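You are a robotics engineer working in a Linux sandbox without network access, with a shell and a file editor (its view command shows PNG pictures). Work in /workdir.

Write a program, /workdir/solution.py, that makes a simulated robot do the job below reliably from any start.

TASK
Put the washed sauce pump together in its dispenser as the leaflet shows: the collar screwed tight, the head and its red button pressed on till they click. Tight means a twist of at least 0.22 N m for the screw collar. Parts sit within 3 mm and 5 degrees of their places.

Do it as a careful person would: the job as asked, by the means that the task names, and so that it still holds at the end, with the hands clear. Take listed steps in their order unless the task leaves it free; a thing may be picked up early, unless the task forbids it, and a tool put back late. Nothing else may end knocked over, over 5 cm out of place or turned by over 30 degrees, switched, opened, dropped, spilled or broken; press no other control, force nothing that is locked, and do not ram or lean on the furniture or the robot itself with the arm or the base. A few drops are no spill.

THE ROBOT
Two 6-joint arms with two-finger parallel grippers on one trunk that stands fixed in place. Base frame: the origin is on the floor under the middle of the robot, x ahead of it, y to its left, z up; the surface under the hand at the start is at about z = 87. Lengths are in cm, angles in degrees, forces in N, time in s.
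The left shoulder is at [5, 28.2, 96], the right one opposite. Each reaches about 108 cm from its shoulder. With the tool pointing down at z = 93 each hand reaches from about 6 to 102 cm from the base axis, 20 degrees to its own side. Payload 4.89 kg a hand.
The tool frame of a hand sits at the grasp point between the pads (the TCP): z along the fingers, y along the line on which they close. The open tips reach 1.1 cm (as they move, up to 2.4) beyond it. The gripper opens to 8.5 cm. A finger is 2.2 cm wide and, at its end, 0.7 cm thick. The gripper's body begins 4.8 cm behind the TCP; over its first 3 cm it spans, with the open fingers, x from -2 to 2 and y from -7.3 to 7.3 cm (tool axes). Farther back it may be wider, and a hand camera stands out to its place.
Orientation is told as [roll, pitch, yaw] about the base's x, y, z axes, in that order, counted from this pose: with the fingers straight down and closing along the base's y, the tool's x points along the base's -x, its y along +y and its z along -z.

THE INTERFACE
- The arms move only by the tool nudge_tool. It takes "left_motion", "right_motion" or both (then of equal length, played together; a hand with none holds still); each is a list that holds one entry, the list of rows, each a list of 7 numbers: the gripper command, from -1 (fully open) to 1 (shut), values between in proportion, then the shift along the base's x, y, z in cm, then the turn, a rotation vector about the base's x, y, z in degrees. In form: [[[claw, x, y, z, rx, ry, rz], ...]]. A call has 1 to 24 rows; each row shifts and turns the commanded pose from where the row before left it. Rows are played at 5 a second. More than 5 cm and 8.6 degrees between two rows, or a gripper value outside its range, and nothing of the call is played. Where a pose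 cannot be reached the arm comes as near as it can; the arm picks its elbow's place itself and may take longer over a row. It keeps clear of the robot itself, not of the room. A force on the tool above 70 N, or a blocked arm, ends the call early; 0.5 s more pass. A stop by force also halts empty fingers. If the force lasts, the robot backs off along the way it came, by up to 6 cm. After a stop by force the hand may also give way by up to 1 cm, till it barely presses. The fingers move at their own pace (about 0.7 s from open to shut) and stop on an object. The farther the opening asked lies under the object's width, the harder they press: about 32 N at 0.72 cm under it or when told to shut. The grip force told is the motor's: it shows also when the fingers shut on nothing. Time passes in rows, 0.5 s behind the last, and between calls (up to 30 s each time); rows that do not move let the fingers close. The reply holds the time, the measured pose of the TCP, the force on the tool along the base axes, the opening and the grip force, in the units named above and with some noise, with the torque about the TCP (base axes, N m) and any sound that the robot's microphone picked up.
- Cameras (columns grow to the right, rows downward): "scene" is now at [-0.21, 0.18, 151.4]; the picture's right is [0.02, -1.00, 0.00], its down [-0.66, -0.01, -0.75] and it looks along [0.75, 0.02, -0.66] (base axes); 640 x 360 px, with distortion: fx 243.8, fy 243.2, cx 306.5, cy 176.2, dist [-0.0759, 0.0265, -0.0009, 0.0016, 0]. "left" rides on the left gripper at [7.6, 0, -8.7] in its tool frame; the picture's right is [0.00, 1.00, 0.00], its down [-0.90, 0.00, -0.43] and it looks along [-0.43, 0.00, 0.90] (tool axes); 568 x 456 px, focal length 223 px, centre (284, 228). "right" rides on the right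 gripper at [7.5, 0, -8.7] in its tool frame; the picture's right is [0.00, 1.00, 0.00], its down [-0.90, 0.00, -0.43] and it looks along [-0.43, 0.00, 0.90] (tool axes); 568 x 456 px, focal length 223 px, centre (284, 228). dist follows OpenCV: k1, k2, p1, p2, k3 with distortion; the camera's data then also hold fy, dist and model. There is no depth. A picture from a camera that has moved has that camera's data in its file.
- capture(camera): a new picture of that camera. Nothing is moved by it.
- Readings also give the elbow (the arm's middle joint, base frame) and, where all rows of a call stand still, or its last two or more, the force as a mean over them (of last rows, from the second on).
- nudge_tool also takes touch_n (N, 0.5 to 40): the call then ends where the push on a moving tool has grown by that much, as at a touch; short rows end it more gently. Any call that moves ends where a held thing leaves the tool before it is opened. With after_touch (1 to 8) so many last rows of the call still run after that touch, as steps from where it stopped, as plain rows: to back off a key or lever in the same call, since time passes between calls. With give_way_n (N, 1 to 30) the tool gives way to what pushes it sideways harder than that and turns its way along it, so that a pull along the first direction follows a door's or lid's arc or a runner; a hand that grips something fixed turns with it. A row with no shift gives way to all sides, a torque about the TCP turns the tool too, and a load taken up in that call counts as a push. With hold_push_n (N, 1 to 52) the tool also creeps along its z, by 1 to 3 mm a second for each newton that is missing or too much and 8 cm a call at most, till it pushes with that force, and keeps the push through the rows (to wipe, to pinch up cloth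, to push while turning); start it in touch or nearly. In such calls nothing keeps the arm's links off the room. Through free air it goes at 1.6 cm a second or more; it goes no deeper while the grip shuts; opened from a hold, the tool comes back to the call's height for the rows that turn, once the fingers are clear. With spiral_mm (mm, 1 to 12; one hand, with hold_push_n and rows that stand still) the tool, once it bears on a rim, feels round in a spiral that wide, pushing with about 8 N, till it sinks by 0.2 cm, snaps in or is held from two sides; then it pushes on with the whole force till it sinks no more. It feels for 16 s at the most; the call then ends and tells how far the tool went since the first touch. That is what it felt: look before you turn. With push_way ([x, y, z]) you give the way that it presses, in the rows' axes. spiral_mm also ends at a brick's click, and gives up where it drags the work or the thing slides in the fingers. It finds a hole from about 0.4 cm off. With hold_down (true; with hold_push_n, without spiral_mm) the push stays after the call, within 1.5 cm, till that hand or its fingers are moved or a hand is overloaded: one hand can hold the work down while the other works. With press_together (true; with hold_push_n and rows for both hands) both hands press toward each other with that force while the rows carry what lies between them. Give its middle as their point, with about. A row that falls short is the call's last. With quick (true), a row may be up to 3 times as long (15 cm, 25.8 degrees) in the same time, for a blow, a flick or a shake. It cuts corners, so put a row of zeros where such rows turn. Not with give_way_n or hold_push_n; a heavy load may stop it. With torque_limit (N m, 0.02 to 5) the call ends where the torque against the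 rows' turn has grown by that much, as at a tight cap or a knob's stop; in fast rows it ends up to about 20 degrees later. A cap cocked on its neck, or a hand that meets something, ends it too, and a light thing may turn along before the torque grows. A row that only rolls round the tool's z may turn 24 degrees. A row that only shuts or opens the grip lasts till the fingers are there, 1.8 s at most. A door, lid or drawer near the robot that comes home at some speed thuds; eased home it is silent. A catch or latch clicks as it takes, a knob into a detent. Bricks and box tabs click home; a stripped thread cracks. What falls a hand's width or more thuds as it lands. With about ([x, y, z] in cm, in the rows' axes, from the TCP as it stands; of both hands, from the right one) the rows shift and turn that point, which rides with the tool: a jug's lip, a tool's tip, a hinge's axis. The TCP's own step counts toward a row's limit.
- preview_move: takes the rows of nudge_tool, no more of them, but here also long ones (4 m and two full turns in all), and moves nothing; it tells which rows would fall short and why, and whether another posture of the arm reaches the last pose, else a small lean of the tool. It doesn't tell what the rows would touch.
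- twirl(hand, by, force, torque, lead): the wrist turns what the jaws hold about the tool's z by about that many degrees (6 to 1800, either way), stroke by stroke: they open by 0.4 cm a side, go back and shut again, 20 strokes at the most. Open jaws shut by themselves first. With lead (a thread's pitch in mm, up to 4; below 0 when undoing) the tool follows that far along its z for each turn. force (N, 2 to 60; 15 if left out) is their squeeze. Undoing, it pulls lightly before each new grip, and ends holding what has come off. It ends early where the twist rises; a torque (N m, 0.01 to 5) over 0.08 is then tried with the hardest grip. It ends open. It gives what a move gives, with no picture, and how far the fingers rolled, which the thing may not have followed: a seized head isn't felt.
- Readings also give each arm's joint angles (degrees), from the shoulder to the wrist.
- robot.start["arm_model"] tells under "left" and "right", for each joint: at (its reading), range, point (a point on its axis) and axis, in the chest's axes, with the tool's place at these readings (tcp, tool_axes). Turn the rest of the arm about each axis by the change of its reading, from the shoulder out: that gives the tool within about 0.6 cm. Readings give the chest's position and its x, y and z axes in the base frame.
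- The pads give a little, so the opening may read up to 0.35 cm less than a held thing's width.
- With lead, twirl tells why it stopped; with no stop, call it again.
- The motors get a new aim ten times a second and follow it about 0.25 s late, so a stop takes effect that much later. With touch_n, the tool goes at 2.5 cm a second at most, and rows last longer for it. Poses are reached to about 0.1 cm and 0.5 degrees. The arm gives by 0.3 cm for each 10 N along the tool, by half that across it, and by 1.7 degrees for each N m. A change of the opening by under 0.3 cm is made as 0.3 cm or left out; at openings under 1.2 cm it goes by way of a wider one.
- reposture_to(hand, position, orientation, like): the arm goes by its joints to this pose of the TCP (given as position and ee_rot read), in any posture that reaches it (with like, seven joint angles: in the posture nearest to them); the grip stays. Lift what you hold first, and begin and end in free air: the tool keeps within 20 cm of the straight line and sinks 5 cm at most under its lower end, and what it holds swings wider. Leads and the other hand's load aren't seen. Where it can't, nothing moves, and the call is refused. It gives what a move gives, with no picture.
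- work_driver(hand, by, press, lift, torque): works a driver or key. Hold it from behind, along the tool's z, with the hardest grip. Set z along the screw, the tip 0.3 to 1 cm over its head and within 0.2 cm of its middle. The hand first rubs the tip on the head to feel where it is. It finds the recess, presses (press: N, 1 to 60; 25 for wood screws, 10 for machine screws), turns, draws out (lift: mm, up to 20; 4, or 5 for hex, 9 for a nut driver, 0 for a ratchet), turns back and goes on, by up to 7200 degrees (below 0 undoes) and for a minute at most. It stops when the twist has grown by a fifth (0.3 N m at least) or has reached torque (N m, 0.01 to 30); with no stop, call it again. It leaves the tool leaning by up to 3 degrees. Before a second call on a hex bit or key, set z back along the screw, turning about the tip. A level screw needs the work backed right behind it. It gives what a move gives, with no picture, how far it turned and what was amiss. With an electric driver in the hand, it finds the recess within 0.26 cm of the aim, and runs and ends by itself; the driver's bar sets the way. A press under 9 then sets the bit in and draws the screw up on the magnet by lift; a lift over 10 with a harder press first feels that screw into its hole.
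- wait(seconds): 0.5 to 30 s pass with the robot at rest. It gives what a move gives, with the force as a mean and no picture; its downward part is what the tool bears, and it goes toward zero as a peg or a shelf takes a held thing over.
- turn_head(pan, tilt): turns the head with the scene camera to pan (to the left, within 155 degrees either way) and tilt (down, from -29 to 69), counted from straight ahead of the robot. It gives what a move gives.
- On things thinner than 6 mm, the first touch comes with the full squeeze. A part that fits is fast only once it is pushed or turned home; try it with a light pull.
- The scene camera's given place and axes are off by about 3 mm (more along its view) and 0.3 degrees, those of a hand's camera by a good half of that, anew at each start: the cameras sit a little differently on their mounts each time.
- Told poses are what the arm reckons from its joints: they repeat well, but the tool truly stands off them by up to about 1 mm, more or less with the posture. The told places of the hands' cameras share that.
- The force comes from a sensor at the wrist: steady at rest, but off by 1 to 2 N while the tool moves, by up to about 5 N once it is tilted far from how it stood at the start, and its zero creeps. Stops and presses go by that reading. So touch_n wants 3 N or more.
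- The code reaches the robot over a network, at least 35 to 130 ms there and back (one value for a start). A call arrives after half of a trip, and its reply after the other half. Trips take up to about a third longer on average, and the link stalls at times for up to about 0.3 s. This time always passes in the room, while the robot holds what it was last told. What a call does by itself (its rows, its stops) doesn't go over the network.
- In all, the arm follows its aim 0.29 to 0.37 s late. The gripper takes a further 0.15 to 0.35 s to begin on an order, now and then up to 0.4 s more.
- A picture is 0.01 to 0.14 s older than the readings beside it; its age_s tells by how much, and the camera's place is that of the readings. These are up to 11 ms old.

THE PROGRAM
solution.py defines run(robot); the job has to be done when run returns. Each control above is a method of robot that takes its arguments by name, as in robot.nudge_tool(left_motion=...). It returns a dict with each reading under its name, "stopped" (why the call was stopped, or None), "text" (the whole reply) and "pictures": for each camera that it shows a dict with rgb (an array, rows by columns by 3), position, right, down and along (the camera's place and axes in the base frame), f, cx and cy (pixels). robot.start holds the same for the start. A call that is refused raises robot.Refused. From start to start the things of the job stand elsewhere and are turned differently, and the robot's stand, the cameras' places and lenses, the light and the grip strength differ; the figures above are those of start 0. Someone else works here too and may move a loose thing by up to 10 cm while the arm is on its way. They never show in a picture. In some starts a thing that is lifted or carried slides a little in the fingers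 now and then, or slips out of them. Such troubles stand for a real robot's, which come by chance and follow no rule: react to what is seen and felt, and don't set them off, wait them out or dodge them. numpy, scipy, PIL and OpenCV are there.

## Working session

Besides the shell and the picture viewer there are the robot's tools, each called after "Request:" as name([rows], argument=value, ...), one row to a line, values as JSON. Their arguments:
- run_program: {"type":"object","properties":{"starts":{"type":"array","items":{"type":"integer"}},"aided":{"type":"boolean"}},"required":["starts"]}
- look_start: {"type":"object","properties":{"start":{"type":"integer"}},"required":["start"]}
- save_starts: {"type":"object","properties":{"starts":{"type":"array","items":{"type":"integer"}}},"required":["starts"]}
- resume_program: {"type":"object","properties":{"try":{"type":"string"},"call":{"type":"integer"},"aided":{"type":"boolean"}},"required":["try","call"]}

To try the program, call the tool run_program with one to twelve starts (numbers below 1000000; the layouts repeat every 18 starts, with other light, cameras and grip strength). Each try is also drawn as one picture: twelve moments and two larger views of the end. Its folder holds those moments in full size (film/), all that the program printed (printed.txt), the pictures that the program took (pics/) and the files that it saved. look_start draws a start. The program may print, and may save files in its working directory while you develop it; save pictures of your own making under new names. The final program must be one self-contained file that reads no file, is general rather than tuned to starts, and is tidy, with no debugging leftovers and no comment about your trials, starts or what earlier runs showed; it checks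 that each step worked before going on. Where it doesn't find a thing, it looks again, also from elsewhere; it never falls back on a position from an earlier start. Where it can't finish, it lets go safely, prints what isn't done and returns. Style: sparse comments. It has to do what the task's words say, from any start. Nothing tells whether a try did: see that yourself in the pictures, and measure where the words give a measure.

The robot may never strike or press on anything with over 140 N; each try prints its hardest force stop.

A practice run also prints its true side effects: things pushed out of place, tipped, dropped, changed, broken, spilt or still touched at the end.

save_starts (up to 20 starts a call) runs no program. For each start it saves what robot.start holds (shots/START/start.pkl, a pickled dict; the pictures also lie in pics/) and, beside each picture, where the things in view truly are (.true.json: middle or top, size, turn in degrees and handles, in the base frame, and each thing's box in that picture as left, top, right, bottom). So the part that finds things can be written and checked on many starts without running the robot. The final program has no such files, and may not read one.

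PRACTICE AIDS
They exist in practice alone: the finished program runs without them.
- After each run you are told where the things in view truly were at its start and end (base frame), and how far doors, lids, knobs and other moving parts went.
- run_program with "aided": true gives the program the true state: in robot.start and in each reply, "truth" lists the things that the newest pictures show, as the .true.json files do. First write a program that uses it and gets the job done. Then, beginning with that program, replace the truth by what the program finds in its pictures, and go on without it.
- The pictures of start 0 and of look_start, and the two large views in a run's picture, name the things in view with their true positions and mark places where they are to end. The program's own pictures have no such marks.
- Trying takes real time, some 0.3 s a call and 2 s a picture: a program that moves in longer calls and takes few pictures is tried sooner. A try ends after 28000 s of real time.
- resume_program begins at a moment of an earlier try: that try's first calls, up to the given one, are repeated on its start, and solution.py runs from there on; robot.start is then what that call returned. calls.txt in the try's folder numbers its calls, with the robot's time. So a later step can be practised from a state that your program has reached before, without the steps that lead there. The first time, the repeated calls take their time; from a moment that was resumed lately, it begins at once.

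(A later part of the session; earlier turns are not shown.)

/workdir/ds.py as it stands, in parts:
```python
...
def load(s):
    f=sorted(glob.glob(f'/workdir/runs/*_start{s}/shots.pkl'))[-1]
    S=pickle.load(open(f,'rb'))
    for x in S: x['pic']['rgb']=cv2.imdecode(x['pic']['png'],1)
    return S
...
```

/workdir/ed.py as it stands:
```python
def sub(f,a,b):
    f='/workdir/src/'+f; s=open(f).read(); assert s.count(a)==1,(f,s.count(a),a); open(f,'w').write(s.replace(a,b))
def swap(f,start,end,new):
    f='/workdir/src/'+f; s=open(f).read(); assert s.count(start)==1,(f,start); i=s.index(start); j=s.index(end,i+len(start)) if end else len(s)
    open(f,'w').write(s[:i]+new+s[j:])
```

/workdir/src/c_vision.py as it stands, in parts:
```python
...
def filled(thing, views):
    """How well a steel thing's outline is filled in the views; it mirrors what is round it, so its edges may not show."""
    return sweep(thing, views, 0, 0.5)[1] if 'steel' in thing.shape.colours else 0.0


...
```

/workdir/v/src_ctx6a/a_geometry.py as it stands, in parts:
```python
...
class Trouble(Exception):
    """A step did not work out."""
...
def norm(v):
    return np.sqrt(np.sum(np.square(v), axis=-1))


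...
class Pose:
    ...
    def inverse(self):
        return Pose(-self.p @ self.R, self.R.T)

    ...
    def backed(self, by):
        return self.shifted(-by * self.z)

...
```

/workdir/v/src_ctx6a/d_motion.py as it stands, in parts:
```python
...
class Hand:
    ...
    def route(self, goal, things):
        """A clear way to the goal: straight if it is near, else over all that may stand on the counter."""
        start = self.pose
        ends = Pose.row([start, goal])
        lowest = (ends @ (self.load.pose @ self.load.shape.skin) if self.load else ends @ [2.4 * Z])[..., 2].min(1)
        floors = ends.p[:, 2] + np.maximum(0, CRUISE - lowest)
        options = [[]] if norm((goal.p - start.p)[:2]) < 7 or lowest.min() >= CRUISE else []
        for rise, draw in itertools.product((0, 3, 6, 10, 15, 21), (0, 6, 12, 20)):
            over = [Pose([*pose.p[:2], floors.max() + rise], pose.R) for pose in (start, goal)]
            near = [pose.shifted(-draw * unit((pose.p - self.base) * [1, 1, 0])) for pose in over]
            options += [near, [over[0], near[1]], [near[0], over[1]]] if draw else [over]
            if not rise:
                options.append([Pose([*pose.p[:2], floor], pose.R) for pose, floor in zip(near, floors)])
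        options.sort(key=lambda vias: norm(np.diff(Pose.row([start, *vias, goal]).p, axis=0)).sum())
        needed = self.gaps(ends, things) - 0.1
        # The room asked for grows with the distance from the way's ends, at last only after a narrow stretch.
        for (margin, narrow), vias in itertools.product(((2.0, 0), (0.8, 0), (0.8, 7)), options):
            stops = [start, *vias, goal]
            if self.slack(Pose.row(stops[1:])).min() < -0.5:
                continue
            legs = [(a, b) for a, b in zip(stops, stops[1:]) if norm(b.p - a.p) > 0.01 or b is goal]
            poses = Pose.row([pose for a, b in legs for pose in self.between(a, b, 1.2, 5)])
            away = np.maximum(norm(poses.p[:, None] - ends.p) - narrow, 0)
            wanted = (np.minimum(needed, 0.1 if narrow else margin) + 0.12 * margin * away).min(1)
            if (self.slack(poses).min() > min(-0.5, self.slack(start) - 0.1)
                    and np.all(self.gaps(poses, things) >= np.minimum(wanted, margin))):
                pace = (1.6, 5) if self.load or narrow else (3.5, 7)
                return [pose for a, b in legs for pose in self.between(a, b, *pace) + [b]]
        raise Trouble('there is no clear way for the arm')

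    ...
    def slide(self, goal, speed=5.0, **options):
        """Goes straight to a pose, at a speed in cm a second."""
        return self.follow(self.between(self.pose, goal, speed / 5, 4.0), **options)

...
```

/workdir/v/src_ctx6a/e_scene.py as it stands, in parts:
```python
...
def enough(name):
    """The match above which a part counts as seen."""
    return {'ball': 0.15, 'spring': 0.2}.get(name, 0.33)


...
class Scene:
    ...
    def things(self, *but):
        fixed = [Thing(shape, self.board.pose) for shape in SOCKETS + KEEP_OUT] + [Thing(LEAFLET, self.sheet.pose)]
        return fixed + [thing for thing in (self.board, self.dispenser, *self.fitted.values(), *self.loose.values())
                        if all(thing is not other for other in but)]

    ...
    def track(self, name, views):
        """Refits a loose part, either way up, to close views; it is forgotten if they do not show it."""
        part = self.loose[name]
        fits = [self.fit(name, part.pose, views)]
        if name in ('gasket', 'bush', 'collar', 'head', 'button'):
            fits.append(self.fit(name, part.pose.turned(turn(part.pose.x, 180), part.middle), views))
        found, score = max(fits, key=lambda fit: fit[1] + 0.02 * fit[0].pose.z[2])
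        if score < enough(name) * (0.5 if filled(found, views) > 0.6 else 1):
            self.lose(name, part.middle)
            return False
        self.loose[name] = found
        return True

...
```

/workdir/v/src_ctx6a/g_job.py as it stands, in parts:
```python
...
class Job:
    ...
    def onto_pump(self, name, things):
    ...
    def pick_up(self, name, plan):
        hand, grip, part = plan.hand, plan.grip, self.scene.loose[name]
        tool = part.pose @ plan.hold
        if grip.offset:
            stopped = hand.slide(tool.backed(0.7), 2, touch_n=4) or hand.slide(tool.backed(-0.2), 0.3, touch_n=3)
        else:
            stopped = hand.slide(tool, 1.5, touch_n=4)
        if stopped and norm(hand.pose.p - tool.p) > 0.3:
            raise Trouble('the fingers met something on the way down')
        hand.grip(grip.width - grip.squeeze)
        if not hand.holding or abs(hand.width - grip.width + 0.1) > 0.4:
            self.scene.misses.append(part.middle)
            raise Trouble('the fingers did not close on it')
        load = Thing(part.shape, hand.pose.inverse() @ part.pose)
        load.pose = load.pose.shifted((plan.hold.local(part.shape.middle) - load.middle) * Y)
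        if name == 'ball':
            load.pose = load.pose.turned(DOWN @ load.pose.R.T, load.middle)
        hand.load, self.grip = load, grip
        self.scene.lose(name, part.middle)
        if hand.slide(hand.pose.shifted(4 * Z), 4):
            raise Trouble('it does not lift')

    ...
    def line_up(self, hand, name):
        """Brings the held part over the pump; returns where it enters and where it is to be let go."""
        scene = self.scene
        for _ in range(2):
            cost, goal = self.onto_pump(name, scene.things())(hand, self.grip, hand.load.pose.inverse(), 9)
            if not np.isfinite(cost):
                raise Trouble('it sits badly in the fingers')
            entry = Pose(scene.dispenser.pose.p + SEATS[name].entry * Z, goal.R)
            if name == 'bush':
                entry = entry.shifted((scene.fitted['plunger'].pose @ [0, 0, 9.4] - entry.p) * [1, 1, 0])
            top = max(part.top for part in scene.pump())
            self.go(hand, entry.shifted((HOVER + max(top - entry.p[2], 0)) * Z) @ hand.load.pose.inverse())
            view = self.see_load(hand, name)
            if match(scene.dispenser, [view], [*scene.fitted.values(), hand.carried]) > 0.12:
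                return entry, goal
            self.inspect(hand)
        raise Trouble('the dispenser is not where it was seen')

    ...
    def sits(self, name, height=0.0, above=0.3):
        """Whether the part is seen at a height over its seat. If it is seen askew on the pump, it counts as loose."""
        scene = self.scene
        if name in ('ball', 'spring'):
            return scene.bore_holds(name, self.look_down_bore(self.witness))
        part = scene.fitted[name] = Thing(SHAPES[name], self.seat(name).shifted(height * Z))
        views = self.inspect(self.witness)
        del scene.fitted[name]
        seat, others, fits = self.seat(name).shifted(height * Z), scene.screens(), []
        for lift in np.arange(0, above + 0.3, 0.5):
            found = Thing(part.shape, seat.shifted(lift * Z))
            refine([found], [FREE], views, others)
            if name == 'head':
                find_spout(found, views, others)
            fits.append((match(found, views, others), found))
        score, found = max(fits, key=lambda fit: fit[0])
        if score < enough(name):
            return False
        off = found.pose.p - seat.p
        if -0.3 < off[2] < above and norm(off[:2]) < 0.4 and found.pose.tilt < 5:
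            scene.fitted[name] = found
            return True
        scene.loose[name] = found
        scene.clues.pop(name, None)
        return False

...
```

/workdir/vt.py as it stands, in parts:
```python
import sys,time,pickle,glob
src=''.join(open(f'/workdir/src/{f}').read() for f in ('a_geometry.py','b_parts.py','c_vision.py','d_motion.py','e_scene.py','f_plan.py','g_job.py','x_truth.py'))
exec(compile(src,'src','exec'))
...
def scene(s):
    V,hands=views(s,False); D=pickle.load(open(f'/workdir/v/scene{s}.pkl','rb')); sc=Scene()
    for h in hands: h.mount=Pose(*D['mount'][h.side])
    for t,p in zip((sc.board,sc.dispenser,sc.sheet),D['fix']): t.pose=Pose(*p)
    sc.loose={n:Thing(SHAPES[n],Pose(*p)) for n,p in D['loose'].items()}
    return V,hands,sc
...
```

```bash
cd /workdir; python3 - <<'E'
from ed import *
sub('d_motion.py',"if norm(b.p - a.p) > 0.01 or b is goal]","if norm(b.p - a.p) + norm(b.x - a.x) > 0.01 or b is goal]")
E
for d in runs/029_* runs/030_*; do echo "$d: $(grep -v '(call' $d/printed.txt | tr '\n' '|' | cut -c1-400)"; done; sed -n '/== fit gasket/,/== fit barrel/p' runs/030_start214/log.txt | cut -c1-220
```

```text
runs/029_start200: button: it sits badly in the fingers|Done.|
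runs/029_start201: Done.|
runs/029_start202: plunger: it slipped out of the fingers|plunger: there is no clear way for the arm|plunger: there is no clear way for the arm|plunger: there is no clear way for the arm|plunger: there is no clear way for the arm|plunger: there is no clear way for the arm|plunger: there is no clear way for the arm|plunger: there is no clear way for the arm|plunger: there is no clear way for the arm|plunger: there is
runs/029_start203: Done.|
runs/029_start204: Done.|
runs/029_start205: Done.|
runs/029_start206: Done.|
runs/029_start207: spring: it is no longer where it was seen|spring: it is no longer where it was seen|spring: it is no longer where it was seen|spring: it is no longer where it was seen|spring: it is no longer where it was seen|Not done: fit the spring, fit the plunger, fit the bush, fit the collar, screw the collar, fit the ring, fit the head, press the head, aim the head, fit the button, press the button, check t
runs/029_start208: ring: it is no longer where it was seen|Done.|
runs/029_start209: Done.|
runs/029_start210: button: it is no longer where it was seen|Done.|
runs/029_start211: Done.|
runs/030_start202: spring: it slipped out of the fingers|bush: it is no longer where it was seen|collar: it slipped out of the fingers|Done.|
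runs/030_start207: bush: the fingers did not close on it|bush: it is no longer where it was seen|Done.|
runs/030_start212: bush: it is no longer where it was seen|ring: it is not to be seen|ring: it is not to be seen|ring: it is not to be seen|ring: it is not to be seen|ring: it is not to be seen|Not done: fit the ring, fit the head, press the head, aim the head, fit the button, press the button, check the head|
runs/030_start213: gasket: it slipped out of the fingers|bush: it is not to be seen|bush: it is not to be seen|bush: it is not to be seen|bush: it is not to be seen|ring: it is not to be seen|ring: it is not to be seen|Done.|
runs/030_start214: gasket: it sits badly in the fingers|gasket: it sits badly in the fingers|gasket: it is no longer where it was seen|gasket: it is not to be seen|gasket: it is not to be seen|Done.|
runs/030_start215: collar: it is no longer where it was seen|button: row 3 steps farther than a row can; nothing moved|Done.|
runs/030_start216: Done.|
runs/030_start217: Done.|
runs/030_start218: button: it sits badly in the fingers|Done.|
runs/030_start219: Done.|
runs/030_start220: head: it slipped out of the fingers|Done.|
runs/030_start221: bush: it slipped out of the fingers|bush: the fingers did not close on it|bush: it is no longer where it was seen|head: it slipped out of the fingers|head: it is no longer where it was seen|head: it is no longer where it was seen|head: it is no longer where it was seen|Done.|
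== fit gasket call 26
  plan gasket left cost 0.02 final True lean 0/0 open 2.05 hold [0.41 1.52 2.92]
      27 t82 go>park r [ 42.34 -43.05 118.72] [-0. -0. -7.] w 8.53 F [-0.6  0.1  0.2] Tz -0.01  
      28 t84 go>park r [ 37.89 -47.94 120.05] [  0.   0. -35.] w 8.53 F [-0.2 -0.3  0.4] Tz 0.0  
      29 t89 circle>go l [ 61.23   3.61 110.16] [  -0.    0. -119.] w 8.53 F [-0.2  0.7  0.2] Tz -0.01  
      30 t91 circle>go l [ 66.06  -5.58 108.06] [  -0.    0. -143.] w 8.53 F [-0.2  0.5 -0.3] Tz -0.01  
      32 t96 circle>go l [ 66.07  -5.59 108.09] [ -0.  -0. -29.] w 8.53 F [-0.3  0.5 -0.2] Tz 0.0  
      34 t101 circle>go l [ 66.07  -5.61 107.94] [-0.  0. 87.] w 8.53 F [-0.2  0.6 -0.1] Tz 0.0  
  dispenser [66.03 -5.47 87.79] 
      36 t104 circle>go l [63.53 10.59 98.72] [ 0. -0. 98.] w 8.53 F [-0.2  0.5  0.3] Tz 0.02  
      38 t108 circle>go l [66.46 10.61 98.71] [  0.   0. -16.] w 8.53 F [-0.5  0.2 -0.1] Tz 0.01  
      40 t114 circle>go l [66.43 10.38 98.87] [  -0.   -0. -131.] w 8.53 F [0.  0.4 0.4] Tz 0.01  
  track gasket True [66.51 10.53 88.77] 0.53 
  plan gasket left cost 0.02 final True lean 0/0 open 2.05 hold [0.41 1.52 2.92]
      42 t119 close_in>go l [66.89 12.08 95.83] [  0.  -0. -15.] w 2.03 F [-0.2  0.2  0.2] Tz 0.01  
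      44 t122 fit>pick_up l [66.92 12.06 92.05] [  0.   0. -15.] w 2.03 F [0.1 0.5 0.4] Tz 0.01  
      45 t126 fit>pick_up l [66.88 12.12 90.95] [  0.   0. -16.] w 2.03 F [-0.4  0.3  0.2] Tz 0.01  
      46 t127 pick_up>grip l [66.9  12.08 90.97] [  0.  -0. -16.] w 1.19 F [-0.1  0.7  0.1] Tz 0.02  
      47 t129 fit>pick_up l [66.89 12.08 95.01] [  0.  -0. -16.] w 1.19 F [-0.6  0.5 -0.8] Tz -0.01  
  TROUBLE it sits badly in the fingers
  RECOVER gasket  47
      48 t132 recover>recover l [66.92 12.05 99.01] [  0.  -0. -16.] w 1.19 F [-0.4  0.7 -0.4] Tz 0.0  
      49 t137 set_down>go l [49.79 -4.13 94.99] [ -0.   0. -30.] w 1.19 F [0.  0.5 0.3] Tz 0.02  
      50 t139 set_down>go l [49.8  -4.14 93.52] [ -0.   0. -30.] w 1.19 F [-0.1  0.3  0.4] Tz 0.02  
  load gasket m 0.44>0.49 before  after  w 1.19 disp 0.16
      52 t144 recover>set_down l [49.86 -4.13 89.66] [  0.   2. -30.] w 1.19 F [-0.7  0.3  0.7] Tz 0.01 TOUCH 
      53 t146 let_go>grip l [49.86 -4.13 89.66] [  0.   2. -30.] w 2.12 F [-0.4  0.4  0.2] Tz 0.01  
      54 t148 set_down>let_go l [49.95 -4.22 94.14] [  0.   2. -30.] w 2.12 F [ 0.1  0.4 -0.7] Tz 0.0  
  plan gasket right cost 0.03 final True lean 0/0 open 2.05 hold [-1.11  1.11  2.92]
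      55 t153 go>park l [ 38.04  47.99 119.93] [-0.  0. 35.] w 2.12 F [-0.3  0.  -0.2] Tz 0.0  
      56 t154 go>park l [ 38.04  47.99 119.93] [-0.  0. 35.] w 2.12 F [-0.2  0.   0.1] Tz 0.0  
      57 t160 circle>go r [ 62.12 -11.44 109.7 ] [  0.   0. 115.] w 8.53 F [0.2 0.1 0.8] Tz 0.03  
      58 t162 circle>go r [ 66.09  -5.43 107.96] [ -0.   0. 135.] w 8.53 F [0.  0.2 0.7] Tz 0.0  
      60 t166 circle>go r [ 66.18  -5.44 108.  ] [ 0. -0. 20.] w 8.53 F [-0.3  0.3  0.5] Tz -0.02  
      62 t171 circle>go r [ 66.06  -5.41 108.04] [  0.   0. -94.] w 8.53 F [0.4 0.5 0.7] Tz -0.01  
  dispenser [66.   -5.59 87.79] 
      64 t174 circle>go r [48.94 -5.54 97.38] [ -0.   0. -88.] w 8.53 F [ 0.1  0.4 -0.4] Tz -0.01  
      66 t179 circle>go r [49.13 -5.3  97.36] [-0.  0. 27.] w 8.53 F [0.2 0.1 0.5] Tz -0.02  
      68 t184 circle>go r [48.99 -5.48 97.36] [  0.  -0. 142.] w 8.53 F [-0.4  0.3  0.6] Tz -0.02  
  track gasket True [48.91 -5.54 87.4 ] 0.72 
  plan gasket right cost 0.03 final True lean 0/0 open 2.05 hold [-1.11  1.11  2.92]
      70 t188 close_in>go r [48.33 -4.09 94.47] [-0.  0. 25.] w 2.09 F [-0.6 -0.1  0.8] Tz 0.0  
      72 t191 fit>pick_up r [48.14 -4.06 90.62] [-0.  0. 25.] w 2.09 F [0.2 0.6 0.8] Tz 0.02  
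      73 t195 fit>pick_up r [48.34 -4.11 89.59] [ 0.  0. 25.] w 2.09 F [-0.1  0.1  0.3] Tz -0.01  
      74 t197 pick_up>grip r [48.34 -4.11 89.58] [ 0.  0. 26.] w 1.19 F [-0.4 -0.1  0.4] Tz 0.0  
      75 t198 fit>pick_up r [48.34 -4.12 93.66] [ 0.  0. 26.] w 1.19 F [-0.4  0.1 -0.3] Tz -0.01  
  TROUBLE it sits badly in the fingers
  RECOVER gasket  75
      76 t201 recover>recover r [48.35 -4.11 97.6 ] [ 0.  0. 26.] w 1.19 F [-0.2  0.5  0.2] Tz -0.02  
      77 t203 set_down>go r [48.35 -4.08 93.65] [ 0. -0. 30.] w 1.19 F [-0.3  0.2  1.1] Tz -0.02  
  load gasket m 0.39>0.50 before  after  w 1.19 disp 0.21
      79 t208 recover>set_down r [48.35 -4.12 89.59] [ 0.  0. 30.] w 1.16 F [-0.3  0.   1.6] Tz -0.01 TOUCH 
      80 t210 let_go>grip r [48.36 -4.12 89.58] [ 0.  0. 30.] w 2.0 F [0.  0.  0.5] Tz 0.0  
      81 t212 set_down>let_go r [48.37 -4.19 94.05] [ 0.  0. 30.] w 2.0 F [-0.5  0.5  0. ] Tz -0.02  
  plan gasket right cost 0.08 final True lean 0/0 open 2.05 hold [-0.41  1.52  2.92]
      82 t216 circle>go r [49.06 -5.52 97.47] [  0.  -0. 142.] w 8.47 F [-0.6  0.3  0.5] Tz -0.02  
      84 t221 circle>go r [49.06 -5.54 97.48] [ 0.  0. 27.] w 8.47 F [-0.2  0.9  0.4] Tz -0.02  
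      86 t226 circle>go r [49.07 -5.54 97.5 ] [ -0.   0. -88.] w 8.47 F [-0.5  0.   0.6] Tz 0.0  
  track gasket False None None 
  TROUBLE it is no longer where it was seen
  RECOVER gasket  87
      88 t227 let_go>grip r [49.07 -5.54 97.5 ] [ -0.   0. -88.] w 8.47 F [-0.8  0.1  0.2] Tz -0.01  
      89 t229 recover>let_go r [ 49.08  -5.53 101.97] [ -0.   0. -88.] w 8.47 F [-0.6  0.3  0. ] Tz -0.02  
      90 t231 circle>go r [ 49.1   -5.56 111.  ] [  0.  -0. -88.] w 8.47 F [-0.1  0.   0.6] Tz -0.03  
      92 t235 circle>go r [ 49.1   -5.51 111.01] [ 0.  0. 27.] w 8.47 F [-0.2  0.2  0.6] Tz -0.01  
      94 t240 circle>go r [ 49.15  -5.48 111.  ] [  0.   0. 142.] w 8.47 F [-0.6 -0.6  1. ] Tz -0.02  
  search gasket [ 49.12  -5.51 111.  ] False None None 
      96 t244 circle>go r [ 69.   -32.59 110.84] [  0.   0. 112.] w 8.47 F [-0.7 -0.1  1. ] Tz -0.02  
      98 t248 circle>go r [ 69.01 -32.61 110.8 ] [-0.  0. -4.] w 8.47 F [0.  0.4 0.9] Tz -0.01  
      100 t253 circle>go r [ 69.02 -32.61 110.79] [  -0.    0. -118.] w 8.47 F [-0.5 -0.3  0.5] Tz 0.0  
      102 t256 circle>go r [ 68.98 -13.51 110.78] [   0.    0. -102.] w 8.47 F [0.1 0.3 0.2] Tz -0.01  
      104 t260 circle>go r [ 68.99 -13.52 110.78] [-0. -0. 13.] w 8.47 F [-0.1 -0.6  0.2] Tz -0.01  
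      106 t265 circle>go r [ 69.   -13.51 110.82] [  0.   0. 128.] w 8.47 F [-0.2  0.5  0.5] Tz -0.03  
      108 t271 go>park r [ 42.36 -43.   118.76] [ 0.  0. -7.] w 8.47 F [ 0.3 -0.2  0.2] Tz -0.01  
      109 t272 go>park r [ 37.86 -47.96 120.08] [ -0.   0. -35.] w 8.47 F [0.1 0.3 0.8] Tz -0.01  
      110 t278 circle>go l [ 64.67  25.17 111.97] [  -0.    0. -102.] w 8.53 F [-0.6  0.3 -0.2] Tz 0.0  
      111 t280 circle>go l [ 69.1   21.36 110.66] [   0.    0. -122.] w 8.53 F [-0.6  0.3 -0.4] Tz 0.01  
      113 t285 circle>go l [ 69.1   21.53 110.92] [-0.  0. -6.] w 8.53 F [-0.6  0.2 -0.4] Tz -0.01  
      115 t290 circle>go l [ 69.15  21.49 110.75] [  0.   0. 108.] w 8.53 F [0.  0.4 0.1] Tz 0.0  
      117 t292 circle>go l [ 68.95   2.46 110.75] [ 0.  0. 94.] w 8.53 F [-0.5  0.5 -0.5] Tz 0.0  
      119 t297 circle>go l [ 69.18   2.48 110.81] [ -0.   0. -22.] w 8.53 F [-0.3  0.1  0.3] Tz 0.0  
      121 t301 circle>go l [ 68.98   2.46 110.72] [  -0.   -0. -137.] w 8.53 F [-0.5  0.3 -0.1] Tz -0.01  
  search gasket [67.54 -5.53 87.8 ] False None None 
      123 t304 circle>go l [ 54.02  21.57 110.81] [   0.   -0. -124.] w 8.53 F [-0.3  0.   0. ] Tz 0.0  
      125 t309 circle>go l [ 54.08  21.44 110.82] [-0.  0. -8.] w 8.53 F [-0.3  0.1 -0.3] Tz 0.0  
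      127 t314 circle>go l [ 54.08  21.44 110.81] [  0.  -0. 106.] w 8.53 F [-0.5  0.4 -0.1] Tz 0.01  
      129 t316 circle>go l [ 53.99   2.42 110.81] [ 0.  0. 88.] w 8.53 F [-0.2  0.2  0. ] Tz 0.0  
      131 t321 circle>go l [ 54.     2.43 110.83] [ -0.   0. -27.] w 8.53 F [0.  0.3 0. ] Tz 0.01  
      133 t326 circle>go l [ 53.96   2.45 110.83] [  -0.   -0. -142.] w 8.53 F [ 0.  -0.3  0.2] Tz 0.0  
      135 t332 go>park l [ 40.34  41.54 118.77] [0. 0. 5.] w 8.53 F [-0.3 -0.4  0.3] Tz 0.0  
      136 t334 go>park l [ 38.02  48.06 120.05] [ 0.  0. 35.] w 8.53 F [ 0.2 -0.1  0. ] Tz 0.01  
      137 t338 circle>go r [ 54.08 -32.49 110.65] [  -0.    0. -120.] w 8.47 F [ 0.1 -0.3  0. ] Tz -0.01  
      139 t343 circle>go r [ 54.07 -32.48 110.83] [ 0. -0. -5.] w 8.47 F [-0.1  0.2  0. ] Tz -0.02  
      141 t347 circle>go r [ 54.1  -32.47 110.85] [ -0.   0. 110.] w 8.47 F [0.  0.4 0.2] Tz 0.0  
      143 t350 circle>go r [ 54.02 -13.48 110.76] [  0.   0. 132.] w 8.47 F [-0.2  0.9  0.5] Tz -0.01  
      145 t355 circle>go r [ 54.01 -13.47 110.8 ] [ 0.  0. 17.] w 8.47 F [0.3 0.9 0.4] Tz -0.01  
      147 t359 circle>go r [ 54.05 -13.52 110.77] [  0.  -0. -98.] w 8.47 F [0.1 0.1 0.6] Tz -0.01  
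  search gasket [52.54 -5.52 87.8 ] False None None 
      149 t362 circle>go r [ 38.93 -32.51 110.78] [   0.   -0. -122.] w 8.47 F [-0.3  0.7  0.2] Tz -0.03  
      151 t367 circle>go r [ 39.12 -32.5  110.8 ] [-0. -0. -7.] w 8.47 F [-0.6  0.3  0.5] Tz -0.02  
      153 t372 circle>go r [ 38.95 -32.47 110.8 ] [  0.   0. 108.] w 8.47 F [-0.3  0.7  0.3] Tz -0.01  
      155 t374 circle>go r [ 39.01 -13.53 110.82] [  0.  -0. 138.] w 8.47 F [-0.3  0.3  0.1] Tz -0.02  
      157 t379 circle>go r [ 39.02 -13.55 110.82] [ 0.  0. 23.] w 8.47 F [0.7 0.4 0.2] Tz -0.02  
      159 t383 circle>go r [ 39.02 -13.53 110.81] [ -0.   0. -92.] w 8.47 F [0.2 0.7 0.3] Tz -0.02  
      161 t388 go>park r [ 37.99 -48.08 119.93] [  0.  -0. -35.] w 8.47 F [ 0.4  1.1 -0.4] Tz -0.01  
      162 t393 circle>go l [ 39.03  21.58 110.89] [ -0.  -0. 103.] w 8.53 F [-0.1  0.8  0.4] Tz 0.0  
      164 t397 circle>go l [ 39.06  21.55 110.79] [ -0.   0. -12.] w 8.53 F [-0.1  0.7  0. ] Tz 0.0  
      166 t402 circle>go l [ 39.06  21.53 110.75] [   0.   -0. -127.] w 8.53 F [ 0.2 -0.1  0.1] Tz -0.01  
      168 t405 circle>go l [ 39.04   2.52 110.79] [   0.    0. -150.] w 8.53 F [-0.3  0.3  0.5] Tz 0.01  
      170 t409 circle>go l [ 39.05   2.5  110.83] [  0.   0. -36.] w 8.53 F [0.1 0.4 0.3] Tz -0.01  
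      172 t414 circle>go l [ 39.08   2.52 110.8 ] [-0.  0. 80.] w 8.53 F [ 0.   0.3 -0.1] Tz 0.0  
  search gasket [37.54 -5.5  87.8 ] False None None 
  TROUBLE it is not to be seen
  RECOVER gasket  173
      174 t416 let_go>grip l [ 39.08   2.52 110.8 ] [-0.  0. 80.] w 8.53 F [0.  0.1 0. ] Tz 0.0  
      175 t418 recover>let_go l [ 39.07   2.54 115.26] [-0.  0. 80.] w 8.53 F [-0.1  0.3 -0.1] Tz -0.03  
      176 t422 go>park l [ 38.03  47.93 120.01] [ 0.  0. 35.] w 8.53 F [-0.1  0.   0. ] Tz 0.0  
      177 t428 circle>go r [ 47.62 -11.56 112.3 ] [ -0.   0. 120.] w 8.47 F [0.6 0.  0. ] Tz -0.02  
      178 t430 circle>go r [ 49.17  -5.46 111.04] [ -0.   0. 141.] w 8.47 F [0.4 0.2 0.1] Tz -0.03  
      180 t434 circle>go r [ 49.24  -5.51 111.02] [ 0.  0. 27.] w 8.47 F [-0.2  0.7  0.2] Tz -0.01  
      182 t439 circle>go r [ 49.07  -5.46 111.02] [  0.   0. -88.] w 8.47 F [0.8 0.1 0.4] Tz -0.01  
  search gasket [ 49.12  -5.51 111.  ] False None None 
      184 t442 circle>go r [ 68.9  -32.56 110.82] [  -0.   -0. -119.] w 8.47 F [0.  0.5 0.5] Tz -0.03  
      186 t447 circle>go r [ 69.08 -32.6  110.82] [-0.  0. -3.] w 8.47 F [-0.4  0.1  0.4] Tz -0.01  
      188 t452 circle>go r [ 69.08 -32.59 110.79] [  0.   0. 111.] w 8.47 F [-0.3  0.7 -0.3] Tz -0.01  
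      190 t454 circle>go r [ 69.03 -13.49 110.82] [ -0.  -0. 128.] w 8.47 F [-0.6  0.8  0.3] Tz -0.02  
      192 t459 circle>go r [ 69.07 -13.48 110.82] [ 0.  0. 13.] w 8.47 F [-0.5  0.4 -0.8] Tz -0.02  
      194 t464 circle>go r [ 69.06 -13.49 110.85] [  -0.    0. -102.] w 8.47 F [0.  0.5 0.2] Tz -0.03  
      196 t468 go>park r [ 37.94 -48.   119.98] [ -0.  -0. -35.] w 8.47 F [ 0.   0.4 -0.3] Tz -0.01  
      197 t473 circle>go l [ 69.21  21.38 110.88] [ -0.   0. 109.] w 8.53 F [-0.7  0.2 -0.1] Tz -0.01  
      199 t478 circle>go l [ 69.02  21.61 110.87] [-0.  0. -7.] w 8.53 F [-0.4  0.   0.3] Tz -0.01  
      201 t482 circle>go l [ 68.97  21.44 110.88] [   0.   -0. -121.] w 8.53 F [-0.2  0.6  0. ] Tz -0.01  
      203 t485 circle>go l [ 69.04   2.42 110.78] [   0.    0. -137.] w 8.53 F [0.3 0.7 0.2] Tz -0.01  
      205 t490 circle>go l [ 69.03   2.45 110.77] [  0.   0. -22.] w 8.53 F [-0.3  0.3  0.3] Tz 0.0  
      207 t494 circle>go l [ 69.07   2.47 110.78] [ 0.  0. 93.] w 8.53 F [ 0.  -0.1  0.1] Tz -0.01  
  search gasket [67.54 -5.53 87.8 ] False None None 
      209 t498 circle>go l [ 54.04  21.49 110.81] [ -0.   0. 107.] w 8.53 F [-0.1  0.   0.1] Tz -0.01  
      211 t502 circle>go l [ 54.04  21.46 110.79] [-0.  0. -8.] w 8.53 F [0.  0.5 0.1] Tz -0.01  
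      213 t507 circle>go l [ 54.08  21.45 110.81] [   0.   -0. -124.] w 8.53 F [-0.6  0.3  0. ] Tz 0.0  
      215 t509 circle>go l [ 53.98   2.53 110.83] [   0.   -0. -142.] w 8.53 F [-0.3  0.6  0.3] Tz 0.0  
      217 t514 circle>go l [ 54.04   2.51 110.78] [  0.   0. -27.] w 8.53 F [-0.3  0.1  0. ] Tz 0.0  
      219 t519 circle>go l [ 54.04   2.5  110.77] [ 0. -0. 88.] w 8.53 F [0.1 0.4 0.1] Tz 0.0  
      221 t524 go>park l [ 37.98  48.1  120.  ] [-0.  0. 35.] w 8.53 F [-0.2 -0.4  0.1] Tz -0.01  
      222 t528 circle>go r [ 54.08 -32.56 110.83] [   0.   -0. -120.] w 8.47 F [-0.5  0.7  0.5] Tz -0.02  
      224 t533 circle>go r [ 54.08 -32.55 110.85] [ 0.  0. -5.] w 8.47 F [0.  0.  0.6] Tz -0.03  
      226 t537 circle>go r [ 54.08 -32.55 110.8 ] [  0.   0. 111.] w 8.47 F [0.  0.8 0.6] Tz -0.02  
      228 t540 circle>go r [ 54.02 -13.49 110.79] [ -0.   0. 132.] w 8.47 F [0.  0.  0.1] Tz -0.03  
      230 t545 circle>go r [ 54.03 -13.53 110.77] [ 0.  0. 17.] w 8.47 F [ 0.1  0.4 -0.2] Tz -0.02  
      232 t549 circle>go r [ 54.04 -13.52 110.78] [ -0.   0. -98.] w 8.47 F [0.1 0.9 0.5] Tz -0.02  
  search gasket [52.54 -5.52 87.8 ] False None None 
      234 t552 circle>go r [ 38.99 -32.49 110.85] [   0.   -0. -122.] w 8.47 F [-0.6  0.2  0.3] Tz 0.0  
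      236 t557 circle>go r [ 38.94 -32.46 110.83] [-0. -0. -7.] w 8.47 F [-0.5  0.8  0.2] Tz -0.02  
      238 t562 circle>go r [ 39.   -32.46 110.85] [  0.   0. 108.] w 8.47 F [-0.4  0.5  0.6] Tz 0.0  
      240 t564 circle>go r [ 39.01 -13.53 110.74] [  0.   0. 138.] w 8.47 F [0.  0.3 0. ] Tz -0.02  
      242 t569 circle>go r [ 39.03 -13.55 110.76] [-0. -0. 23.] w 8.47 F [-0.1 -0.1  0.1] Tz -0.03  ['heard: thud, thud']
      244 t574 circle>go r [ 39.05 -13.55 110.77] [  0.   0. -92.] w 8.47 F [-0.4  0.5  0.6] Tz -0.02  
      246 t578 go>park r [ 38.03 -48.07 119.92] [  0.   0. -35.] w 8.47 F [-0.4  0.6  0.2] Tz -0.02  
      247 t584 circle>go l [ 39.14  21.52 110.71] [   0.    0. -127.] w 8.53 F [-0.5  0.6  0.2] Tz 0.0  
      249 t588 circle>go l [ 39.11  21.46 110.9 ] [  0.  -0. -12.] w 8.53 F [0.  0.1 0.3] Tz 0.0  
      251 t593 circle>go l [ 39.14  21.45 110.78] [ -0.   0. 103.] w 8.53 F [-0.4  0.4  0.1] Tz 0.01  
      253 t596 circle>go l [ 38.99   2.46 110.74] [ 0.  0. 80.] w 8.53 F [-0.4  0.1  0.3] Tz -0.01  
      255 t600 circle>go l [ 39.02   2.46 110.77] [  0.  -0. -35.] w 8.53 F [-0.3  0.2  0.3] Tz 0.01  
      257 t605 circle>go l [ 39.06   2.47 110.72] [   0.   -0. -150.] w 8.53 F [-0.5  0.   0.2] Tz 0.01  
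  search gasket [37.54 -5.5  87.8 ] False None None 
  TROUBLE it is not to be seen
  RECOVER gasket  258
      259 t607 let_go>grip l [ 39.06   2.47 110.72] [   0.   -0. -150.] w 8.53 F [-0.2  0.   0.3] Tz 0.01  
      260 t609 recover>let_go l [ 38.99   2.5  115.26] [   0.   -0. -150.] w 8.53 F [-0.2  0.3  0. ] Tz -0.01  
      261 t615 go>park l [ 38.01  41.45 119.27] [0. 0. 7.] w 8.53 F [-0.2  0.1  0.4] Tz 0.0  
      262 t616 go>park l [ 37.89  47.84 119.95] [-0.  0. 34.] w 8.53 F [-0.4 -0.1  0.3] Tz 0.0  
      263 t621 circle>go r [ 49.12  -5.53 111.05] [ -0.  -0. -88.] w 8.47 F [-0.5  0.3  0.3] Tz -0.02  
      265 t626 circle>go r [ 49.05  -5.53 111.1 ] [ 0. -0. 27.] w 8.47 F [-0.3  0.5  0.8] Tz -0.01  
      267 t630 circle>go r [ 49.08  -5.56 110.92] [ -0.  -0. 142.] w 8.47 F [-0.2  1.2  0.6] Tz -0.02  
  search gasket [ 49.12  -5.51 111.  ] False None None 
      269 t634 circle>go r [ 68.93 -32.57 110.83] [  0.   0. 112.] w 8.47 F [-0.3  0.3  0.5] Tz -0.01  
      271 t638 circle>go r [ 69.13 -32.54 110.84] [-0.  0. -3.] w 8.47 F [0.  1.  0.9] Tz 0.0  
      273 t643 circle>go r [ 68.97 -32.56 110.83] [  -0.   -0. -118.] w 8.47 F [0.1 1.2 0.5] Tz 0.0  
      275 t646 circle>go r [ 69.02 -13.5  110.85] [  -0.    0. -102.] w 8.47 F [-0.6  0.4 -0.3] Tz 0.0  
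      277 t650 circle>go r [ 69.   -13.52 110.87] [ 0.  0. 13.] w 8.47 F [-0.9  0.6  0.9] Tz -0.02  
      279 t655 circle>go r [ 69.   -13.52 110.87] [  0.   0. 128.] w 8.47 F [-0.6  0.2 -0.3] Tz -0.02  
      281 t661 go>park r [ 42.29 -43.05 118.73] [-0. -0. -7.] w 8.47 F [-0.7  1.7 -0.3] Tz -0.02  
      282 t663 go>park r [ 37.96 -47.96 120.09] [  0.   0. -35.] w 8.47 F [-0.8  0.9  0.6] Tz -0.01  
      283 t668 circle>go l [ 64.5   25.31 112.08] [   0.    0. -102.] w 8.53 F [-0.3  0.   0. ] Tz 0.0  
      284 t670 circle>go l [ 68.98  21.5  110.76] [   0.    0. -121.] w 8.53 F [-0.6  0.4  0.4] Tz 0.0  
      286 t675 circle>go l [ 69.09  21.51 110.76] [ 0. -0. -7.] w 8.53 F [-0.2  0.3  0.7] Tz 0.0  
      288 t680 circle>go l [ 69.11  21.54 110.77] [ -0.   0. 108.] w 8.53 F [-0.5  0.1  0. ] Tz 0.0  
      290 t682 circle>go l [ 69.09   2.46 110.78] [-0.  0. 93.] w 8.53 F [-0.5  0.   0.2] Tz 0.0  
      292 t687 circle>go l [ 69.1    2.47 110.81] [  0.   0. -22.] w 8.53 F [-0.5  0.5  0.4] Tz -0.01  
      294 t692 circle>go l [ 69.09   2.46 110.82] [  -0.    0. -137.] w 8.53 F [-0.8 -0.2  0.4] Tz -0.01  
  search gasket [67.54 -5.53 87.8 ] False None None 
      296 t694 circle>go l [ 54.02  21.49 110.83] [   0.    0. -123.] w 8.53 F [-0.7  0.1  0.6] Tz 0.0  
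      298 t699 circle>go l [ 54.02  21.52 110.81] [ 0. -0. -8.] w 8.53 F [-0.1  0.2  0.5] Tz -0.01  
      300 t704 circle>go l [ 54.06  21.51 110.82] [ -0.   0. 106.] w 8.53 F [-0.4  0.   0.3] Tz -0.01  
      302 t706 circle>go l [ 53.99   2.47 110.82] [ 0.  0. 88.] w 8.53 F [-0.4  0.4  0.1] Tz -0.01  
      304 t711 circle>go l [ 54.04   2.48 110.87] [ -0.  -0. -27.] w 8.53 F [-0.1  0.3  0.4] Tz 0.0  
      306 t716 circle>go l [ 54.05   2.51 110.81] [   0.   -0. -142.] w 8.53 F [-0.6  0.2  0.5] Tz 0.0  
      308 t721 go>park l [ 40.35  41.43 118.8 ] [0. 0. 6.] w 8.53 F [-0.3 -0.3 -0.1] Tz -0.01  
      309 t723 go>park l [ 38.04  47.83 120.04] [ 0.  0. 35.] w 8.53 F [-0.3 -0.1  0.4] Tz -0.01  
      310 t729 circle>go r [ 53.97 -32.56 110.79] [ -0.   0. 110.] w 8.47 F [-0.5  0.3 -0.4] Tz 0.0  
      312 t734 circle>go r [ 53.98 -32.56 110.81] [ 0. -0. -4.] w 8.47 F [0.  0.7 0.2] Tz 0.0  
      314 t738 circle>go r [ 54.05 -32.57 110.84] [   0.   -0. -120.] w 8.47 F [-0.7  1.4  0.5] Tz -0.01  
      316 t741 circle>go r [ 53.98 -13.48 110.79] [  0.   0. -98.] w 8.47 F [-1.   0.8 -0.2] Tz -0.01  
      318 t745 circle>go r [ 54.01 -13.47 110.77] [-0.  0. 17.] w 8.47 F [-0.7  0.3  0.3] Tz -0.02  
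      320 t750 circle>go r [ 54.01 -13.47 110.75] [ -0.   0. 132.] w 8.47 F [-0.6  0.6 -0.3] Tz -0.01  
  search gasket [52.54 -5.52 87.8 ] True [ 37.14 -27.04  87.4 ] 0.62 
      322 t754 circle>go r [ 37.11 -27.07  97.47] [  0.   0. 118.] w 8.47 F [ 0.   0.6 -0.4] Tz 0.0  
      324 t758 circle>go r [ 37.14 -27.09  97.45] [-0.  0.  3.] w 8.47 F [-0.5  0.5 -0.3] Tz -0.02  
      326 t763 circle>go r [ 37.16 -27.08  97.44] [   0.   -0. -112.] w 8.47 F [0.2 0.6 0. ] Tz -0.01  
  track gasket True [ 37.13 -27.03  87.4 ] 0.65 
  plan gasket right cost 0.04 final True lean 0/0 open 2.05 hold [0.   1.57 2.92]
      328 t765 circle>go r [ 37.16 -27.    97.43] [  -0.    0. -112.] w 8.47 F [-0.1  0.4  0.2] Tz -0.02  
      330 t770 circle>go r [ 37.13 -26.98  97.43] [0. 0. 3.] w 8.47 F [-0.5  0.6 -0.4] Tz -0.02  
      332 t774 circle>go r [ 37.1  -27.03  97.41] [ -0.  -0. 118.] w 8.47 F [-0.5 -0.3  0.1] Tz -0.01  
  track gasket True [ 37.14 -27.04  87.4 ] 0.65 
  plan gasket right cost 0.03 final True lean 0/0 open 2.05 hold [0.41 1.52 2.92]
      334 t779 close_in>go r [ 37.11 -25.49  94.33] [0. 0. 3.] w 2.03 F [-0.3  0.6  0.1] Tz -0.01  
      336 t782 fit>pick_up r [ 37.16 -25.5   90.63] [-0.  0.  3.] w 2.03 F [-0.8  1.3 -0.3] Tz 0.0  
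      337 t786 fit>pick_up r [ 36.95 -25.47  89.73] [ 0. -0.  3.] w 2.03 F [-0.7  1.  -0.2] Tz 0.0  
      338 t788 pick_up>grip r [ 36.95 -25.44  89.65] [ 0. -0.  3.] w 1.19 F [-0.5  1.1 -0.6] Tz 0.0  
      339 t789 fit>pick_up r [ 36.93 -25.44  93.68] [ 0. -0.  3.] w 1.19 F [ 0.2  0.9 -0.2] Tz -0.01  
      340 t795 line_up>go r [ 58.03  -9.66 103.68] [ 0.  0. 13.] w 1.19 F [-0.3  0.5  0. ] Tz -0.02  
      341 t798 line_up>go r [ 65.49  -4.08 104.23] [ 0. -0. 15.] w 1.19 F [-0.6  0.3 -0.5] Tz -0.02  
  load gasket m 0.25>0.45 before  after  w 1.19 disp 0.60
      343 t800 put_on>put_on r [ 65.6   -4.1  102.25] [ 0.  2. 16.] w 1.19 F [ 0.1  1.  -0.5] Tz 0.0  
      344 t800 put_on>put_on r [ 65.66  -3.96 102.15] [ 0.  2. 15.] w 1.19 F [0.4 0.4 0.2] Tz -0.01  
      345 t804 put_on>put_on r [ 65.68  -4.12 101.37] [ 0.  1. 15.] w 1.19 F [-0.6  1.5 -0.3] Tz 0.01  
  STOP gasket -0.18
      346 t805 let_go>grip r [ 65.68  -4.12 101.38] [ 0.  1. 15.] w 2.12 F [-0.1  1.1 -0.2] Tz 0.01  
      347 t807 fit>let_go r [ 65.81  -4.15 105.82] [ 0.  1. 15.] w 2.12 F [-0.1  0.4  0.1] Tz -0.03  
      348 t811 circle>go r [ 65.96  -5.53 108.11] [ -0.   0. -94.] w 8.53 F [-0.6  0.3  0. ] Tz 0.0  
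      350 t816 circle>go r [ 65.92  -5.55 107.96] [ 0.  0. 20.] w 8.53 F [ 0.5  1.3 -0.1] Tz 0.0  
      352 t821 circle>go r [ 65.9   -5.56 107.93] [  0.  -0. 135.] w 8.53 F [-0.3  1.5 -0.3] Tz -0.01  
  dispenser [66.01 -5.6  87.79] 
  sits gasket True [-0.01 -0.03 -0.04] tilt 0.4 yaw -7.3 | 
== fit barrel call 353
```

```bash
cd /workdir; python3 - <<'E'
from ed import *
sub('g_job.py',"""            cost, goal = self.onto_pump(name, scene.things())(hand, self.grip, hand.load.pose.inverse(), 9)
            if not np.isfinite(cost):
                raise Trouble('it sits badly in the fingers')
""","""            for spare in (0, 0.1, 0.2, 0.3):
                cost, goal = self.onto_pump(name, scene.things())(hand, self.grip, hand.load.pose.inverse().backed(spare), 9)
                if np.isfinite(cost):
                    break
            else:
                raise Trouble('it sits badly in the fingers')
""")
sub('g_job.py',"hand.slide(tool.backed(-0.2), 0.3, touch_n=3)","hand.slide(tool.backed(-0.12), 0.3, touch_n=3)")
sub('g_job.py',"        if score < enough(name):\n            return False\n        off","        if score < 0.7 * enough(name):\n            return False\n        off")
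sub('e_scene.py',"if score < enough(name) * (0.5 if filled(found, views) > 0.6 else 1):","if score < enough(name) * (0.5 if filled(found, views) > 0.6 else 0.75):")
E
cat t31.py; cat vt.py | head -50; ./dev.sh; time python3 t21.py miss bush ring gasket button plunger 2>&1 | tail
```

```text
from vt import *
import multiprocessing as mp
def one(f):
    D=pickle.load(open(f,'rb')); name=D['name']; out=[]
    for g in (D['pos'],D['neg']):
        if not g: out.append((np.nan,)*2); continue
        x=g[-1]; sc=Scene(); sc.dispenser.pose=Pose(x['dispenser'])
        sc.fitted={n:Thing(SHAPES[n],Pose(*p)) for n,p in x['fitted'].items() if n!=name and list(SEATS).index(n)<list(SEATS).index(name)}
        V=[mkview(s) for s in g]; part=Thing(SHAPES[name],Pose(sc.dispenser.pose.p+SEATS[name].height*Z,turn(Z,-90))); oth=sc.pump()
        refine([part],[FREE],V,oth); out.append((match(part,V,oth),sweep(part,V,0,0.45,others=oth)[1]))
    return f,out
if __name__=='__main__':
    for name in sys.argv[1:]:
        r=mp.Pool(2).map(one,sorted(glob.glob(f'/workdir/v/si/{name}*')),1); A=np.array([o for f,o in r])
        print(f'{name:8}',len(A),'match pos',np.percentile(A[:,0,0],[0,10,50]),'neg',np.nanpercentile(A[:,1,0],[50,100]),'| fill pos',np.percentile(A[:,0,1],[0,10,50]),'neg',np.nanpercentile(A[:,1,1],[50,100]),r[A[:,0,0].argmin()][0][-16:-4])
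import sys,time,pickle,glob
src=''.join(open(f'/workdir/src/{f}').read() for f in ('a_geometry.py','b_parts.py','c_vision.py','d_motion.py','e_scene.py','f_plan.py','g_job.py','x_truth.py'))
exec(compile(src,'src','exec'))
DEBUG=False
from ds import load,grid,out
np.set_printoptions(precision=2,suppress=True,linewidth=170)
STARTS=[0,1,2,5,6,7,11,12,13,14,15,17]
class H:
    def __init__(s,side): s.side=side; s.mount=Pose()
def views(s,cal=True):
    S=load(s); hands={k:H(k) for k in('left','right')}; V=[]
    if cal:
        try:
            for k,m in pickle.load(open(f'/workdir/v/mount{s}.pkl','rb')).items(): hands[k].mount=Pose(*m)
        except FileNotFoundError: pass
    for x in S:
        h=hands[x['side']]; h.pose=Pose(x['p'],x['R']); h.width=x['width']
        v=View(x['pic'],h); v.tag=x['tag']; v.truth=x['truth']; v.rgb=x['pic']['rgb']; V.append(v)
    return V,list(hands.values())
def crop(v,things,centre,half,sc=6,others=(),dots=True):
    c=np.round(v.project(centre)).astype(int)
    M=np.array([[sc,0,(half-c[0])*sc+(sc-1)/2],[0,sc,(half-c[1])*sc+(sc-1)/2]],float)
    im=cv2.warpAffine(v.rgb,M,(2*half*sc,2*half*sc),flags=cv2.INTER_CUBIC)
    for t in things if dots else ():
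        e=Edges(t,v,[o for o in list(things)+list(others) if o is not t],most=2000)
        for p,o in zip(v.project(t.pose@e.points),e.outer):
            q=M@[*p,1]; cv2.circle(im,(int(round(q[0])),int(round(q[1]))),1,(255,0,255) if o else (0,255,255),-1)
    return im[::-1,::-1]
def scene(s):
    V,hands=views(s,False); D=pickle.load(open(f'/workdir/v/scene{s}.pkl','rb')); sc=Scene()
    for h in hands: h.mount=Pose(*D['mount'][h.side])
    for t,p in zip((sc.board,sc.dispenser,sc.sheet),D['fix']): t.pose=Pose(*p)
    sc.loose={n:Thing(SHAPES[n],Pose(*p)) for n,p in D['loose'].items()}
    return V,hands,sc
def dev(folder):
    S=pickle.load(open(glob.glob(f'/workdir/runs/{folder}*/dev.pkl')[0],'rb')); hands={k:H(k) for k in('left','right')}; V=[]
    for x in S:
        h=hands[x['side']]; h.pose=Pose(x['p'],x['R']); h.width=x['width']; h.mount=Pose(*x['mount'])
        x['pic']['rgb']=cv2.imdecode(x['pic']['png'],1)
        v=View(x['pic'],h); v.tag=x['tag']; v.truth=x['truth']; v.rgb=x['pic']['rgb']; v.x=x; V.append(v)
    return V,list(hands.values())
def state(folder,hands,call=None):
    fs=sorted(glob.glob(f'/workdir/runs/{folder}/state*.pkl') or glob.glob(f'/workdir/runs/{folder}*/state*.pkl'))
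    f=fs[0] if call is None else [f for f in fs if int(f[-7:-4])<=call][-1]
    D=pickle.load(open(f,'rb')); sc=Scene()
    for h,m in zip(hands,D['mount']): h.mount=Pose(*m)
    for t,p in zip((sc.board,sc.dispenser,sc.sheet),D['fix']): t.pose=Pose(*p)
    sc.loose={n:Thing(SHAPES[n],Pose(*p)) for n,p in D['loose'].items()}
    sc.fitted={n:Thing(SHAPES[n],Pose(*p)) for n,p in D['fitted'].items()}
    return sc
gasket_025_start110_122 n12 z 109.8 tilt 2 rank 1 d 32.3 MISS None 1s
gasket_025_start110_164 n12 z 109.8 tilt 1 rank 0 d 23.0 MISS None 0s
gasket_025_start110_216 n12 z 109.8 tilt 1 rank 1 d 31.8 MISS None 1s
gasket_025_start110_257 n12 z 109.9 tilt 1 rank 0 d 23.1 MISS None 1s
gasket_025_start110_310 n12 z 109.7 tilt 2 rank 1 d 23.2 MISS None 1s
gasket_025_start110_70 n12 z 109.8 tilt 1 rank 0 d 23.0 MISS None 1s
27 of 33
real	0m9.078s
user	0m14.828s
sys	0m0.682s
```

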